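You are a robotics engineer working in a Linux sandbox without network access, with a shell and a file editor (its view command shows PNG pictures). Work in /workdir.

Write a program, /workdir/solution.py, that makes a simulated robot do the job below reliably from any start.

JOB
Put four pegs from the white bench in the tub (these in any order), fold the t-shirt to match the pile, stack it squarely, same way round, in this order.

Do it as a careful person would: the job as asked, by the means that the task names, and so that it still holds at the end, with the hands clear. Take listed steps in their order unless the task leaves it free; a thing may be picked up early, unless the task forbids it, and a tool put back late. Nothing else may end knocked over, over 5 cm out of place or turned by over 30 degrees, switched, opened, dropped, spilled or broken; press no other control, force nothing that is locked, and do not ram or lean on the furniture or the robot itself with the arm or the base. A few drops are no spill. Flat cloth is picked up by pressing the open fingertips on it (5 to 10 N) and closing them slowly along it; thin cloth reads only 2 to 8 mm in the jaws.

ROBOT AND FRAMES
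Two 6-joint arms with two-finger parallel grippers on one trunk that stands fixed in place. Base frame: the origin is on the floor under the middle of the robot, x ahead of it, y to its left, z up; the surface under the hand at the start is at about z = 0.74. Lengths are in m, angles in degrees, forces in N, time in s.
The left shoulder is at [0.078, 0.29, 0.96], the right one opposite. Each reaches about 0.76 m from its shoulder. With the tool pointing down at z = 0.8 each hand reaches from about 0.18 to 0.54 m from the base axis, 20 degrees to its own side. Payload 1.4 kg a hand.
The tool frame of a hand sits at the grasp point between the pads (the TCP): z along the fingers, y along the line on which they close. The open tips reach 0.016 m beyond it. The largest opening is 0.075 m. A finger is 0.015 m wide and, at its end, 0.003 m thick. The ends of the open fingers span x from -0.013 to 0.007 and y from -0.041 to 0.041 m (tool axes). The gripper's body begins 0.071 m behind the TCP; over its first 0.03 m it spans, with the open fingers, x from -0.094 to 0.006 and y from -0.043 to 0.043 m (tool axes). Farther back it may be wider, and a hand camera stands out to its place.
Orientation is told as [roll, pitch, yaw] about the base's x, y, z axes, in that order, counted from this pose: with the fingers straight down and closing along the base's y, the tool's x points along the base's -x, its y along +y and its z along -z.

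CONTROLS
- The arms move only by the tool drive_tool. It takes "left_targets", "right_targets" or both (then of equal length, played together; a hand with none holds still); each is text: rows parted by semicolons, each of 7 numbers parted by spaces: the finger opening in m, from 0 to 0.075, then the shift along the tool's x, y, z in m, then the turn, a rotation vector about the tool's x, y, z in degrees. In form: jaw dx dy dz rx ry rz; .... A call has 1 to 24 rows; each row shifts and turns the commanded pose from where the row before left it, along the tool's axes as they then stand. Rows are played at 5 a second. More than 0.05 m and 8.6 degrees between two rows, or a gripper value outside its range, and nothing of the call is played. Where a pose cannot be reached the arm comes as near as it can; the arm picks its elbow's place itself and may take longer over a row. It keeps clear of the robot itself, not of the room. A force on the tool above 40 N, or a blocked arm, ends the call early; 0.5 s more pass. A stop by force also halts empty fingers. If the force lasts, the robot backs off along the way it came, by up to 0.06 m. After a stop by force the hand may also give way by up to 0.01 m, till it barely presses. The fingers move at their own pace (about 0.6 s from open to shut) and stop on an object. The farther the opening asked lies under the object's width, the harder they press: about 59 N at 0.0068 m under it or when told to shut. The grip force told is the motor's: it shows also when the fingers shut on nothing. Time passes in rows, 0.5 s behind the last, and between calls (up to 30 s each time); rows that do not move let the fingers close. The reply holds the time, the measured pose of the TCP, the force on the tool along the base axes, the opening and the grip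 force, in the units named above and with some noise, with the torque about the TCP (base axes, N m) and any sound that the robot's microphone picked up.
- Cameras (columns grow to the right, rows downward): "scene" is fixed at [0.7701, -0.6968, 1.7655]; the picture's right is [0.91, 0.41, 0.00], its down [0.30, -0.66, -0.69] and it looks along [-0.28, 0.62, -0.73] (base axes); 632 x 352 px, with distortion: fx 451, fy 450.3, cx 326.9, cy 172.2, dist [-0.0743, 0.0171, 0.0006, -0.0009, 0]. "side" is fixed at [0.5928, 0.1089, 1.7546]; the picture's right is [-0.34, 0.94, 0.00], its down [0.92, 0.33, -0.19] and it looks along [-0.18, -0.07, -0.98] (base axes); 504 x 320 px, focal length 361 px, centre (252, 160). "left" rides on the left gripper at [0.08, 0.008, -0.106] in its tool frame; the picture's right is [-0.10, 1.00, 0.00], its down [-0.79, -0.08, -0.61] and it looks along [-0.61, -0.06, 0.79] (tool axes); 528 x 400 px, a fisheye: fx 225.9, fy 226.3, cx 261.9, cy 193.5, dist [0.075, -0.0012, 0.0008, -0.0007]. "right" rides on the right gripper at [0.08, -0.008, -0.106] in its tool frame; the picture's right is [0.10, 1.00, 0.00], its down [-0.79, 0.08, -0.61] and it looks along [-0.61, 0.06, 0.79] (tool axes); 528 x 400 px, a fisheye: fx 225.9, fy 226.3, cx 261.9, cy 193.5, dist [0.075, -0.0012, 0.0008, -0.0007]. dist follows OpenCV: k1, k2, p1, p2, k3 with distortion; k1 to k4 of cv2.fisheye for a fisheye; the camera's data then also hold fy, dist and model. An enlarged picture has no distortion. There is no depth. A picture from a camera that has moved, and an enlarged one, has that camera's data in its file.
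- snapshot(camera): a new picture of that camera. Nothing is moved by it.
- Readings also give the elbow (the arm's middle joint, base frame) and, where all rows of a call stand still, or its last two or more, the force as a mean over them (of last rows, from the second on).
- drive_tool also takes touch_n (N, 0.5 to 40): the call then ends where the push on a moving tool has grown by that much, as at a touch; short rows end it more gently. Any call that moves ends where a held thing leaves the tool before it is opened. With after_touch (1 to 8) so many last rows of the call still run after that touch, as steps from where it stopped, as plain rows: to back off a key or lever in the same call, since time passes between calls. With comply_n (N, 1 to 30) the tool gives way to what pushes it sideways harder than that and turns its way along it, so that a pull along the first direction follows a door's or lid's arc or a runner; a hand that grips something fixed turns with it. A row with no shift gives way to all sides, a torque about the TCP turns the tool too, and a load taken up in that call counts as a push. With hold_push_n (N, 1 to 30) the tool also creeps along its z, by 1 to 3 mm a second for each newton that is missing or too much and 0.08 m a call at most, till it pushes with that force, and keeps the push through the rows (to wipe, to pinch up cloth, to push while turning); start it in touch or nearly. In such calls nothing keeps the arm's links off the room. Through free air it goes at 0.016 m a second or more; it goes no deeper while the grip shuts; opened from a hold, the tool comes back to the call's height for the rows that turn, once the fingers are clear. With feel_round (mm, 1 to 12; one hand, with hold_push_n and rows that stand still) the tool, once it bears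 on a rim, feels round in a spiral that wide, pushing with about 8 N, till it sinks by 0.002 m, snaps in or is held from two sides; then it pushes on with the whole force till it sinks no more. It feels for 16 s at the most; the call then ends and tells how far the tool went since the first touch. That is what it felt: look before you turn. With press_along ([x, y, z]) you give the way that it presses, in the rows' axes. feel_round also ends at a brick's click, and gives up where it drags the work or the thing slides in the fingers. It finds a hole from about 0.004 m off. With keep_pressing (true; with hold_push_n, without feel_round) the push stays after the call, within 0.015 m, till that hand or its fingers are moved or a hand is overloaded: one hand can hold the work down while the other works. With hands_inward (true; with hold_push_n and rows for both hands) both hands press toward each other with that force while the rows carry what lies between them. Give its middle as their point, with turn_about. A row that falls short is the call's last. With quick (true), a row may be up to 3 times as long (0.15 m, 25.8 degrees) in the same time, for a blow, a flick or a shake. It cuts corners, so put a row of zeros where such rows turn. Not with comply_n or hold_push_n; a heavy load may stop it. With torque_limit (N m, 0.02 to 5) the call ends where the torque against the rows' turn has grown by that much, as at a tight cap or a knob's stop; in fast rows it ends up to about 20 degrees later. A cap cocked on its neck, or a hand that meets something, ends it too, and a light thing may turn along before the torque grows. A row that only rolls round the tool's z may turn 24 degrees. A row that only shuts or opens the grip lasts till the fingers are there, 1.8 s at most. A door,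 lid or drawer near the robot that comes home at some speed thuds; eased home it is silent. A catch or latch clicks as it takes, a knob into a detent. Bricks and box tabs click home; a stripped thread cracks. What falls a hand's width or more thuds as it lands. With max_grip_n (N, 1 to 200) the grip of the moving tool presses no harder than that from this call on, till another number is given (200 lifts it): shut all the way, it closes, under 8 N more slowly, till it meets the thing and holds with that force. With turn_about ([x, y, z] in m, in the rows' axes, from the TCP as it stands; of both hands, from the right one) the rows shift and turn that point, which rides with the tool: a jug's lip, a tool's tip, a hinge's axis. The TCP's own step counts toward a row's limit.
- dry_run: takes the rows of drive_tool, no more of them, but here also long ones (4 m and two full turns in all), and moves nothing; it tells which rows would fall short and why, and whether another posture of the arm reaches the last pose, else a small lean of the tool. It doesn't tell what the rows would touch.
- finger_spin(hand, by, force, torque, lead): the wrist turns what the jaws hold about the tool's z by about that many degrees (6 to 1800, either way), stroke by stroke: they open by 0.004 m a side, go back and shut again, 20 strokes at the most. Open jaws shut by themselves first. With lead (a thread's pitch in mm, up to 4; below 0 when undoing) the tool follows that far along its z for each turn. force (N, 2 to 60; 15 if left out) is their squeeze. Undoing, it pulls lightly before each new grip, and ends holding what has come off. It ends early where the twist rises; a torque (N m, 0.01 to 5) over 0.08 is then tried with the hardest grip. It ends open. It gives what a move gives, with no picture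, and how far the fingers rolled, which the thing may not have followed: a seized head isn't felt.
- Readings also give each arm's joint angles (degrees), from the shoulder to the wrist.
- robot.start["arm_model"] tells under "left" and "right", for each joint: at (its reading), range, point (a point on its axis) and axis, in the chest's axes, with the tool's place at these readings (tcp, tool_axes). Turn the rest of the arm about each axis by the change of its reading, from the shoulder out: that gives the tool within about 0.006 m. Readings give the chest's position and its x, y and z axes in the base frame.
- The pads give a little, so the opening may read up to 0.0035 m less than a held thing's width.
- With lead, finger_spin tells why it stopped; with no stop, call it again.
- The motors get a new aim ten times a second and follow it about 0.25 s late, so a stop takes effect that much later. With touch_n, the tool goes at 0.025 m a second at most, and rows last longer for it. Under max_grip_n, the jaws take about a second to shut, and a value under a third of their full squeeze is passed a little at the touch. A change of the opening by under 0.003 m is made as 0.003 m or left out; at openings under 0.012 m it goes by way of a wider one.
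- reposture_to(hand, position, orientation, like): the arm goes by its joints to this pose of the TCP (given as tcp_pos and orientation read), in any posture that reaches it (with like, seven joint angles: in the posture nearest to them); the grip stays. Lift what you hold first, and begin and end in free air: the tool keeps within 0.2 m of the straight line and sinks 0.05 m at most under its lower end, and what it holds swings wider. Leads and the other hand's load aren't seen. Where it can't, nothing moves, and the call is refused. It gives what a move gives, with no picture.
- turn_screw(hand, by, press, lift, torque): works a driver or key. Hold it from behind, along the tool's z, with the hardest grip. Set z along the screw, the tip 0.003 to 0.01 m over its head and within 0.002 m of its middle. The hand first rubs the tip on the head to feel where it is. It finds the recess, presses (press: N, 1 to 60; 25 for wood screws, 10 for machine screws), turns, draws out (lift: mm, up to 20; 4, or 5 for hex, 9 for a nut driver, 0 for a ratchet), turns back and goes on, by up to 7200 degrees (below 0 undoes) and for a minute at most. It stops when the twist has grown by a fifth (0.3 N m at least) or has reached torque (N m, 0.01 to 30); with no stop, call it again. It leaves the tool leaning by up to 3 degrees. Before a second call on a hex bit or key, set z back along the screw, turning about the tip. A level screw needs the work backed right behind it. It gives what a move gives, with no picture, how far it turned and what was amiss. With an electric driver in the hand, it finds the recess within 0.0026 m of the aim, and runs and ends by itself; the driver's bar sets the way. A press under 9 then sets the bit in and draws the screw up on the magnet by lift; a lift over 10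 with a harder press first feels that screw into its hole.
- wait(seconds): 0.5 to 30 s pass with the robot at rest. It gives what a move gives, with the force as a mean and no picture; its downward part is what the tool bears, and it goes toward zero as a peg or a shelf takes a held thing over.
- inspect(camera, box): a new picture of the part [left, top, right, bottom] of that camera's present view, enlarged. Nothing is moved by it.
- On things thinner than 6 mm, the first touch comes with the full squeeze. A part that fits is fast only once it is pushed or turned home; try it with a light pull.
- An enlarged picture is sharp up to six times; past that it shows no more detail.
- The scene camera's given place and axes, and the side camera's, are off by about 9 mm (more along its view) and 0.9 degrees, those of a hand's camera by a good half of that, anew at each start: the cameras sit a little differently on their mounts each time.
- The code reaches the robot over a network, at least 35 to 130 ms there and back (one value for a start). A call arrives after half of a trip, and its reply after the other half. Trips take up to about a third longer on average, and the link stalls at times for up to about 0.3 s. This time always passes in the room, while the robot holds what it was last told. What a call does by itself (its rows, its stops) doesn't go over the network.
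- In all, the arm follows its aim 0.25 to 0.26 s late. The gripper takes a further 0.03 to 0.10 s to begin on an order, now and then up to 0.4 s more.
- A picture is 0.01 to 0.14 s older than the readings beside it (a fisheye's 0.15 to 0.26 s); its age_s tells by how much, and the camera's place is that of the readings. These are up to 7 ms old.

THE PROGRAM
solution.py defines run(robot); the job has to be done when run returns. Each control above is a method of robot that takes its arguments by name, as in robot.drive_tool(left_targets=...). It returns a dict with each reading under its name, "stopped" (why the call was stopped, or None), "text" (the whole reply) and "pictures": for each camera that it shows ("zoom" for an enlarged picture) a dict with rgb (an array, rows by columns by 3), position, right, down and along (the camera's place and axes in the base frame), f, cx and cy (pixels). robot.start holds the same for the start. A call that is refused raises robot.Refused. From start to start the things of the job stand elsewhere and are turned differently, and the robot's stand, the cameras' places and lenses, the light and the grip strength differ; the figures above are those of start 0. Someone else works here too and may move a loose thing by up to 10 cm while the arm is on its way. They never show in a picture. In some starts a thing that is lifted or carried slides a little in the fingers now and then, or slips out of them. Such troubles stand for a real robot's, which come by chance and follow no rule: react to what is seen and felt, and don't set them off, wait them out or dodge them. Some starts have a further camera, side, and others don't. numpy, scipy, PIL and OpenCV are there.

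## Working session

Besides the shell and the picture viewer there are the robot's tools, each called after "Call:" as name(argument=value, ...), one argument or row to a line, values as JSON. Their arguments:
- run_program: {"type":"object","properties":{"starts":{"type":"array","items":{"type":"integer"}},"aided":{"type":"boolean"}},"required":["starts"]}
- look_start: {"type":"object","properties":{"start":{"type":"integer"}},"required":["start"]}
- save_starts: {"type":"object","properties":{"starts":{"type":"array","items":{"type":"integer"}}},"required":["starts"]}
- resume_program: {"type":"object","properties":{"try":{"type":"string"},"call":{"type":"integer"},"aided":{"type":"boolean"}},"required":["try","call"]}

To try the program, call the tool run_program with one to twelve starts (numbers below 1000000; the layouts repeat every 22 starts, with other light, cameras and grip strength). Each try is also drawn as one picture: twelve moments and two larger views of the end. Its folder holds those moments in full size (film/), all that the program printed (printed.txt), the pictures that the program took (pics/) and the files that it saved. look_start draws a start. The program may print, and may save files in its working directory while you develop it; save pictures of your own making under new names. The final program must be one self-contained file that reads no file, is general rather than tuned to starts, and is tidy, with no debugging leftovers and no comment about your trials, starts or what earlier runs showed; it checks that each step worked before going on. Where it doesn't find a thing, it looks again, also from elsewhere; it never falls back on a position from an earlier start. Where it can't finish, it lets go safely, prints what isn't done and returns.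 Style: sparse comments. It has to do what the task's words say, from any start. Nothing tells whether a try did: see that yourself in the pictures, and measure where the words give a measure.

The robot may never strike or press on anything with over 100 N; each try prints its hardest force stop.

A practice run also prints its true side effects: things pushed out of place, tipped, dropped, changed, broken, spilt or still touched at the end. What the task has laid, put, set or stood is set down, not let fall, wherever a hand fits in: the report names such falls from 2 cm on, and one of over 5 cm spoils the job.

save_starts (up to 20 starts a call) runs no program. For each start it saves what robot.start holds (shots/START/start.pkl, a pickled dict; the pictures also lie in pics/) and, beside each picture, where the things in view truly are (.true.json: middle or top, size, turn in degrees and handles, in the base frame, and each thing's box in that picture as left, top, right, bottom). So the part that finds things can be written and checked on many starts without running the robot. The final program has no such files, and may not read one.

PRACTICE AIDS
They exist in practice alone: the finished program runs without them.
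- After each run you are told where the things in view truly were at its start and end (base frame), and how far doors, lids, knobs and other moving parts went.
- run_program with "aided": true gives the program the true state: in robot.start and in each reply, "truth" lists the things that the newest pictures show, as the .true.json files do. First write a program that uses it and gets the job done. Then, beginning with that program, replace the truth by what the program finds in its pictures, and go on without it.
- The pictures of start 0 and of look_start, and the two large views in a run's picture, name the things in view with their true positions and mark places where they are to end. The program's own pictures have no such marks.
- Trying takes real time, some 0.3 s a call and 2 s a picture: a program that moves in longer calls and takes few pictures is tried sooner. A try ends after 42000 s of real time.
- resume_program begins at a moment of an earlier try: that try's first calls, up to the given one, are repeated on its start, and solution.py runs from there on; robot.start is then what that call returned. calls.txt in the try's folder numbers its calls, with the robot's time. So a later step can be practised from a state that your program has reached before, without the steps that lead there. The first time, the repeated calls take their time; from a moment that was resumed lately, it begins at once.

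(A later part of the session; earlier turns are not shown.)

View /workdir/v/a.png

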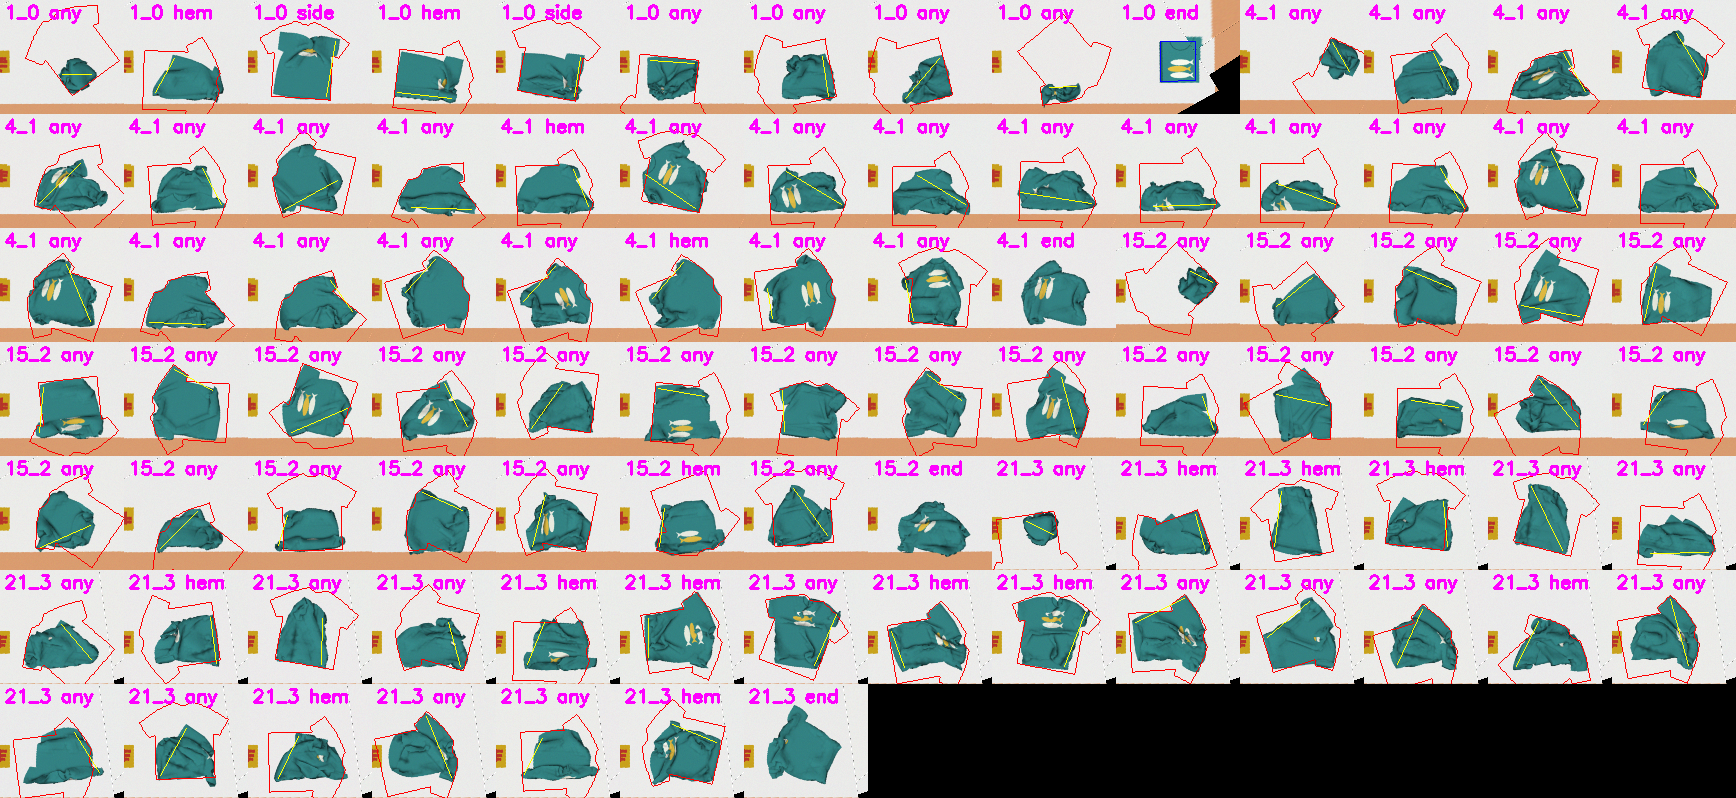

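```bash
cd /workdir; ls; wc -l src/* exp/*; cat build.sh; cat exp/e8.py exp/devlib.py
```

```text
__pycache__
build.sh
dev.py
exp
fake.py
faketest.py
mkwhich.py
mont.py
old
pics
runs
shots
show.py
sim
solution.py
src
start0
tmp
v
   183 src/a_kin.py
    58 src/b_cam.py
   332 src/c_body.py
   303 src/d_see.py
   172 src/e_bench.py
   172 src/f_pegs.py
    79 src/g_shape.py
   105 src/h_hold.py
   202 src/i_shirt.py
   131 src/j_stack.py
    23 exp/cal.py
    23 exp/cal2.py
    43 exp/devlib.py
    26 exp/e1.py
    50 exp/e2.py
    26 exp/e3.py
   143 exp/e4.py
    50 exp/e5.py
    19 exp/e6.py
    16 exp/e7.py
    50 exp/e8.py
    55 exp/e9.py
    30 exp/pnp.py
     4 exp/which.py
  2295 total
#!/bin/bash
# usage: build.sh main.py
cd /workdir; : > solution.py
for f in src/[a-y]_*.py "$@"; do cat $f >> solution.py; printf '\n\n' >> solution.py; done
python3 -m py_compile solution.py; date
def let_go(b):
    high=[h for h in HANDS if b.tip(h)[2]>.82 and b.row[h].jaw==0 and b.width(h)>CLOTH_READS]
    if high:
        p=b.plan({h:[Station([x,.03+SIGN[h]*.12,z],b.arm[h].bearing([x,0])) for x,z in((.6,1.15),(.4,.77))] for h in HANDS},.03)
        Move(b).begin(p).take(p,1,speed=.35).attempt()
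    m=Move(b);low=[h for h in HANDS if b.tip(h)[2]<.86]
    if low: m.press(low,0).grip(low,.04).pause(2).follow({h:[(m.last(h)[0]+UP*.08-at(way(b.arm[h].bearing(b.tip(h))),0)*.015,m.last(h)[1])] for h in low},.2).attempt(max_grip_n=200)
def run(robot):
    robot=Spy(robot); b=Body(robot); B=Bench(b); P=Pegs(B); S=Shirt(B); K=Stack(B); _S['eyes']=B.eyes
    V.update(variant(robot)); log('variant',V)
    if 'BOT' in globals() and not BOT.pegs: B.survey();B.find_edge()
    else: B.get_bearings()
    if not B.pile: B.search()
    pickle.dump((_S['model'],B.eyes.errors,[b.arm[h].bias for h in HANDS],B.edge.origin,B.edge.yaw,B.pile.origin,B.pile.yaw),open('state.pkl','wb'))
    for k in range(9):
        try:
            if B.find_pegs(): P.store_one()
            elif P.tub_in_the_way(): P.mind_heap();P.set_tub_aside()
            else: break
        except Failure as e:
            log('FAIL',e); let_go(b)
        B.survey()
    pushes=0
    for k in range(V.get('steps',STEPS)):
        if time.time()-_T0>LIMIT: break
        V['lax']=k>=9 or time.time()-_T0>4300
        try:
            if K.laid:
                if K.is_home(.012) or pushes>3: break
                pushes+=1;K.take_back()
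            elif S.stage=='packet': K.load(S.packet() or squared(Shape(B.grid,B.shirt),90))
            else: S.work()
        except Failure as e:
            log('FAIL',e); let_go(b)
        except Exception:
            log('FAIL',traceback.format_exc()); let_go(b); break
        B.survey()
    draw(B.pile.world(corners_of(PILE_HALF)),'end',B)
    if K.laid:
        with contextlib.suppress(Failure): B.look_closer('right',B.pile.origin);B.survey()
    if K.laid and not P.tub_is_home() and time.time()-_T0<LIMIT:
        try: P.return_tub()
        except Failure as e: log('FAIL',e); let_go(b)
        B.survey()
    log('END',k,S.stage,K.laid,BOT.score() if 'BOT' in globals() else '')
V={};STEPS=26;LIMIT=7200
def variant(robot):
    if 'BOT' in globals(): return getattr(BOT,'V',{})
    L=[1,2,4,5,9,11,12,14,15,17,20,21];s=which(robot);k=L.index(s) if s in L else 1
    return dict(tilt=[6,9,12][k%3],wipe=[.03,0][k%2],swipe=[0,0,.02,.02][k%4],end=.028)
import time, traceback, pickle
np.set_printoptions(precision=3,suppress=True,linewidth=200)
_T0=time.time(); _S={'t':0,'n':0,'truth':None,'lines':[]}
def _f(x):
    if isinstance(x,(float,np.floating)): return round(float(x),4)
    if isinstance(x,(list,tuple)): return [_f(y) for y in x]
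    return x
def log(*a):
    with open('log.txt','a') as f: print('[%d %.0fs %.0f]'%(_S['n'],_S['t'],time.time()-_T0),*map(_f,a),file=f)
class Spy:
    def __init__(s,r):
        s.r=r; s.start=dict(r.start); s.Refused=r.Refused; _S['truth']=r.start.get('truth'); _S['robot']=s
        _S['model']=s.start.get('arm_model')
    def __getattr__(s,k):
        def f(**kw):
            _S['n']+=1
            o=getattr(s.r,k)(**kw)
            _S['t']=o.get('time_s',_S['t'])
            if 'truth' in o and any(t['name']=='teal t-shirt' for t in o['truth']): _S['truth']=o['truth']
            for l in o['text'].split('\n'):
                if k in('drive_tool','wait','reposture_to') and not l.startswith(('left_','right_','chest','time_s')) and l and 'allow a turn' not in l and 'stops so far' not in l: log('  >',l[:150])
            return o
        return f
_REC=[]
def keep(name,now):
    if len(_REC)<20 and 'BOT' not in globals():
        _REC.append((name,{k:v for k,v in now.items() if k not in('pictures','truth')},now['pictures'][name]))
        if len(_REC)==20: pickle.dump((dict(_REC[0][1],arm_model=_S['model']),_REC),open('rec.pkl','wb'))
def shirt():
    t=[t for t in _S['truth'] or [] if t['name']=='teal t-shirt']; return t[0] if t else None
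def _dump(label,sights,**more):
    V=[dict({k:v for k,v in s.__dict__.items() if k not in('masks','colour')},clear=np.packbits(s.masks['clear']>0)) for s in sights]
    with open('steps.pkl','ab') as f: pickle.dump(dict(label=label,n=_S['n'],t=_S['t'],sights=V,lines=_S['lines'],truth=shirt(),**more),f)
    _S['lines']=[]
def draw(points,label=None,bench=None):
    _S['lines'].append(np.array(points))
    if label:
        _dump(label,bench.sights,pile=bench.pile and(bench.pile.origin,bench.pile.yaw),outline=None if bench.shirt is None else bench.grid.outline(bench.shirt).points)
        t=shirt()
        if t: log('truth',{k:v for k,v in t.items() if k not in('name','centre','corners','box')})
def held(tag):
    if 'BOT' in globals(): log(tag,[BOT.held(h) for h in HANDS])
    if tag!='pinch': _dump(tag,[_S['eyes'].look(c) for c in (['scene'] if tag=='hang' else ['scene','right'])])
```

```bash
cd /workdir; cat src/i_shirt.py
```

```text
# ---------------------------------------------------------------- spreading and folding

HANG = np.array([0.42, 1.23])
WIDEST = 0.54
WIPE = 0.03
FOLDING_LANE = 0.03
HEM_SWIVEL = -8.0
# Hung by its side at this angle, the shirt lets neither its collar nor its far hem corner flop over.
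SIDE_TILT = 9.0
SLEEVE_GRIP = SLEEVE - INSET * way(103)
HEM_GRIP = HEM - INSET * way(45)
SIDE_GRIPS = np.array([HEM_GRIP, SLEEVE_GRIP])


class Shirt:
    """Takes the shirt from loose, through one side and both sides folded in, to a packet."""

    def __init__(self, bench):
        self.bench, self.body = bench, bench.body
        self.stage, self.held, self.kind = "loose", None, None
        self.dice = np.random.default_rng(0)

    def work(self):
        """One step, chosen by how the shirt lies after the last one."""
        shape, stage = Shape(self.bench.grid, self.bench.shirt), self.stage
        self.stage = "loose"
        try:
            if stage == "one side" and (found := self.one_side_in(shape)):
                self.fold_far_side(shape, *found)
            elif stage == "strip" and (found := self.strip(shape)):
                self.fold_in_half(shape, found)
            else:
                self.spread(shape)
        except Miss:
            self.stage = stage
            raise

    def lane(self):
        """The y on which the shirt is laid out, between the pile and the tub."""
        return np.clip(self.bench.pile.world(corners_of(PILE_HALF))[:, 1].max() + 0.3, 0, 0.05)

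    def print_shows(self):
        grid = Grid((0.2, -0.4), (0.85, 0.4), 0.005)
        white, ochre = (footprint(self.bench.sights, colour, grid, [BENCH + 0.008]) for colour in ("white", "ochre"))
        inner = self.bench.grid.sample(morph(self.bench.shirt, cv2.MORPH_ERODE, 5), grid.xy) > 0.5
        return ((white + ochre > 0.5) & inner).sum() * grid.step ** 2 > 0.0006

    def just_held(self, pair):
        return self.held is not None and norm(pair[:, None] - self.held).min(1).max() < 0.075

    def choices(self, shape):
        """Kinds of hold with their two corners, the most telling first."""
        found = [match for pattern in (FLAT, ONE_SIDE_IN) for match in matches(shape.outline, pattern, 6)]
        expected = [self.kind == "hem" and self.just_held(match.frame.world([HEM, HEM * MIRROR])) for match in found]
        match, expected = max(zip(found, expected), key=lambda pair: pair[0].score + 0.25 * pair[1])
        log("match", match.score, expected, match.frame.origin, match.frame.yaw, shape.area)  #DEV
        draw(match.frame.world(FLAT.points))  #DEV
        if match.score + 0.25 * expected > 0.75:
            sleeves, hems = (match.frame.world([place, place * MIRROR]) for place in (SLEEVE, HEM))
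            for kind, places in [("side", pair) for pair in zip(hems, sleeves)] + [("hem", hems)]:
                pair = np.array([shape.corner_near(place) for place in places])
                if (norm(pair - places) < [0.065, 0.14 if expected else 0.065]).all():
                    yield kind, pair
        for flaw, pair in sorted(shape.hems(), key=lambda hem: hem[0]):
            if shape.area > 0.07 and flaw < self.dice.uniform(0.8, 1.6) and not self.just_held(pair):
                yield "hem", pair
        for _, pair in sorted(shape.edges(), key=lambda edge: 0.25 * self.just_held(edge[1]) - self.dice.normal(edge[0], 0.03)):
            yield "any", pair

    def spread(self, shape):
        """Takes two corners, lets the shirt hang from them and lays it out."""
        for kind, pair in ((kind, pair[::order]) for kind, pair in self.choices(shape)
                           for order in ([1] if kind == "side" else [1, -1] if abs(swivel(pair)) < 90 else [-1, 1])):
            lane = FOLDING_LANE if kind == "side" else self.lane()
            pinches = [shape.pinch(corner) for corner in pair]
            points = np.array([pinch.point for pinch in pinches])
            if abs(swivel(points)) > 125 or (self.bench.edge.local(points)[:, 0] < 0.012).any():
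                continue
            span, drop = min(norm(points[0] - points[1]), WIDEST), 0
            if kind == "side":
                span, drop = Frame(SLEEVE_GRIP, -V.get("tilt", SIDE_TILT)).local(HEM_GRIP)
            hold = Hold(self.body, pinches, [at(points, BENCH + 0.1),
                                             abreast((points.mean(0) + [HANG[0], lane]) / 2, 1.04, span, swivel(points) / 2),
                                             abreast([HANG[0], lane], HANG[1] + np.array([0.5, -0.5]) * drop, span)])
            log("choice", kind, points.tolist(), hold.plan and hold.plan.cost)  #DEV
            if hold.plan:
                draw(points, kind, self.bench)  #DEV
                hold.pinch()
                self.held, self.kind = None, kind
                hold.lift().take(hold.plan, 0, speed=0.25).take(hold.plan, 1, 2, speed=0.4).play()
                held("hang")  #DEV
                return self.lay_by_side(hold) if kind == "side" else self.lay_out(hold, self.stretch(hold, span), kind)
        raise Failure("no two corners of the shirt are within reach")

    def stretch(self, hold, span):
        """Parts the hands until they lag behind, which shows that the cloth is taut; tells that span."""
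        while True:
            reached = norm(np.subtract(*hold.tips()))
            log("stretch", span, reached)  #DEV
            if span - reached > 0.027 or span >= WIDEST or not hold.gripping():
                return reached - 0.35 * max(span - reached, 0)
            span += 0.06
            Move(self.body).take(hold.onward([abreast([HANG[0], self.lane()], HANG[1], span)]), 0).play()

    def lay_out(self, hold, span, kind):
        """Lets the shirt hang still at arm's length, and lays it down while drawing back."""
        lane, (height, turned) = self.lane(), (V.get("hem_z", 1.22), HEM_SWIVEL) if kind == "hem" else (1.28, 0)
        farthest = outstretched(self.body, abreast([0, lane], 0, span, turned)[:, 1], height)
        frame = Frame((0, lane), turned)
        frame = Frame((frame.local(farthest)[:, 0].min() / frame.axes[0, 0], lane), turned)
        end = max(self.bench.near(lane + np.array([-0.2, 0.2])).max() + 0.04, 0.285) - span / 2 * frame.axes[0, 1]
        end = (end - frame.origin[0]) / frame.axes[0, 0]
        course = [abreast(frame.world([x, 0]), z, span, turned)
                  for x, z in ((0, height), (-0.11, height - 0.035), (end + 0.045, BENCH + 0.09), (end, BENCH + 0.02))]
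        plan = hold.onward(leaving(course))
        self.held = course[-1][:, :2]
        hold.release(Move(self.body).take(plan, 0, speed=0.5).pause(V.get("pause", 3)).take(plan, 1, 2, speed=V.get("speed", 0.5)).take(plan, 3, speed=0.25), plan)

    def lay_by_side(self, hold):
        """Lays the shirt crosswise by a sleeve and a hem corner, and folds that side in without letting go."""
        crease = max(self.bench.near(FOLDING_LANE + np.array([-0.23, 0.23])).max() + 0.012, 0.285)
        frame, flaps = Frame((crease + PILE_HALF[1], FOLDING_LANE), 90), SIDE_GRIPS[:, 1] - PILE_HALF[1]
        flat, ahead = frame.world(SIDE_GRIPS), way(-V.get("tilt", SIDE_TILT))
        drop = (flat - flat[1]) @ ahead
        far = outstretched(self.body, flat[:, 1] + (0.46 - drop) * ahead[1], 1.275 - drop)
        course = [far, far - at(0.1 * ahead, 0.04), at(flat + np.outer(0.16 - drop, ahead), BENCH + 0.24 - drop),
                  at(frame.world(np.c_[SIDE_GRIPS[:, 0] - 0.008, PILE_HALF[1] + [0.01, 0.035]]), BENCH + 0.035 + flaps)]
        plan = hold.onward(course)
        Move(self.body).take(plan, 0, speed=0.5).pause(V.get("pause", 3)).take(plan, 1, 2, speed=V.get("speed", 0.5) - 0.05).take(plan, 3, speed=0.25).play()
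        frame = self.landed(frame)
        ends = np.c_[SIDE_GRIPS[:, 0], PILE_HALF[1] - flaps + V.get("near", 0.012)]
        steps = [at(frame.world(ends + np.c_[0 * flaps, back * flaps]), BENCH + low + up * flaps)
                 for back, low, up in ((0.85, 0.015, 0.95), (0.42, 0.018, 0.62), (0, 0.022, 0))]
        plan = hold.onward(leaving(steps, -V.get("wipe", WIPE) * frame.axes[1]))
        hold.release(Move(self.body).take(plan, 0, 2, speed=0.2), plan)
        self.stage = "one side"

    def landed(self, frame):
        """Where the shirt has come to lie while its near side is still held up."""
        eyes, grid = self.bench.eyes, self.bench.grid
        sights = [eyes.look(name) for name in eyes.cameras if name not in HANDS]
        mask = self.bench.find_shirt(sights)
        if mask is None:
            return frame
        outline = grid.outline(mask)
        far = Outline(*(part[frame.local(outline.points)[:, 1] < 0.04] for part in outline))
        fits = [fit for fit in matches(far, FLAT, 6) if abs(fit.frame.yaw - frame.yaw) < 25 and fit.score > 0.4
                and norm(fit.frame.origin - frame.origin) < 0.1] if len(far.points) > 40 else []
        log("landed", [(fit.score, frame.local(fit.frame.origin), fit.frame.yaw) for fit in fits[:1]])  #DEV
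        draw((fits[0].frame if fits else frame).world(FLAT.points)); _dump("landed", sights, pile=None)  #DEV
        return fits[0].frame if fits else frame

    def one_side_in(self, shape):
        """The shirt's frame and the line of its near crease, if it lies face down with one side neatly in."""
        match = matches(shape.outline, ONE_SIDE_IN, 4)[0]
        local, (along, across) = match.frame.local(shape.points), ONE_SIDE_IN.points.T
        edge = local[(local[:, 1] > 0.05) & (abs(local[:, 0] - 0.01) < 0.19)]
        parts = (along < -0.18) & (abs(across) < 0.11), along > 0.22, (along > 0) & (across < -0.16)
        log("one side", match.score, match.frame.origin, match.frame.yaw, [match.found[part].mean() for part in parts], self.print_shows())  #DEV
        if abs(match.frame.yaw - 90) > 30 or len(edge) < 20 or min(match.found[part].mean() for part in parts) < 0.6 - 0.25 * V.get("lax", 0):
            return None
        line = np.polyfit(*edge.T, 1)
        log("crease", np.polyval(line, [-0.2, 0.23]), abs(np.polyval(line, edge[:, 0]) - edge[:, 1]).max())  #DEV
        if abs(np.polyval(line, [-0.2, 0.23]) - PILE_HALF[1]).max() > 0.025 + 0.015 * V.get("lax", 0) or self.print_shows():
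            return None
        return match.frame, line

    def fold_far_side(self, shape, frame, line):
        pinches = [shape.pinch(shape.corner_near(frame.world(place * MIRROR))) for place in (HEM, SLEEVE)]
        grips = frame.local([pinch.point for pinch in pinches])
        crease = (np.polyval(line, grips[:, 0]) - 3 * PILE_HALF[1]) / 2
        ends = np.c_[grips[:, 0], 2 * crease - grips[:, 1] - V.get("allow", [0.01, 0.018])]
        first, last = at(frame.world(grips), BENCH + 0.005), at(frame.world(ends), BENCH + np.array([0.022, 0.028]))
        draw(frame.world(ONE_SIDE_IN.points))  #DEV
        self.fold(pinches, arc(first, last, 0.35 * norm(last - first)))
        self.stage = "strip"

    def fold(self, pinches, course, **manner):
        draw([pinch.point for pinch in pinches], "fold", self.bench)  #DEV
        hold = either_way(self.body, pinches, course, V.get("wipe", WIPE), **manner)
        hold.pinch()
        hold.release(hold.lift().take(hold.plan, 0, -3, speed=0.24), hold.plan)

    def strip(self, shape):
        box = squared(shape, 90)
        log("strip", box.frame.origin, box.frame.yaw, box.half, box.excess, box.fill)  #DEV
        return box if (abs(box.half - [0.222, PILE_HALF[1]]) < [0.03, 0.028]).all() and box.excess < 0.04 else None

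    def fold_in_half(self, shape, strip):
        """Lays the shoulders over onto the hem."""
        frame, grips = strip.frame, shape.end_grips(strip)
        first = at(frame.world(grips), BENCH + 0.005)
        last = at(frame.world(grips * [0, 1.04] + [strip.half[0] - V.get("half", 0.035), 0]), BENCH + 0.032)
        draw(frame.world(corners_of(strip.half)))  #DEV
        self.fold([Pinch(point, frame.yaw + 180) for point in first[:, :2]], arc(first, last, [0.125, 0.125]), firm=SQUARE)
        self.stage = "packet"

    def packet(self):
        """The folded shirt's rectangle, if it is as neat and as large as those of the pile."""
        box = squared(Shape(self.bench.grid, self.bench.shirt), 90)
        log("packet", box.frame.origin, box.frame.yaw, box.half, box.excess, box.fill)  #DEV
        return box if abs(box.half - PILE_HALF).max() < 0.02 and box.excess < 0.025 else None
```

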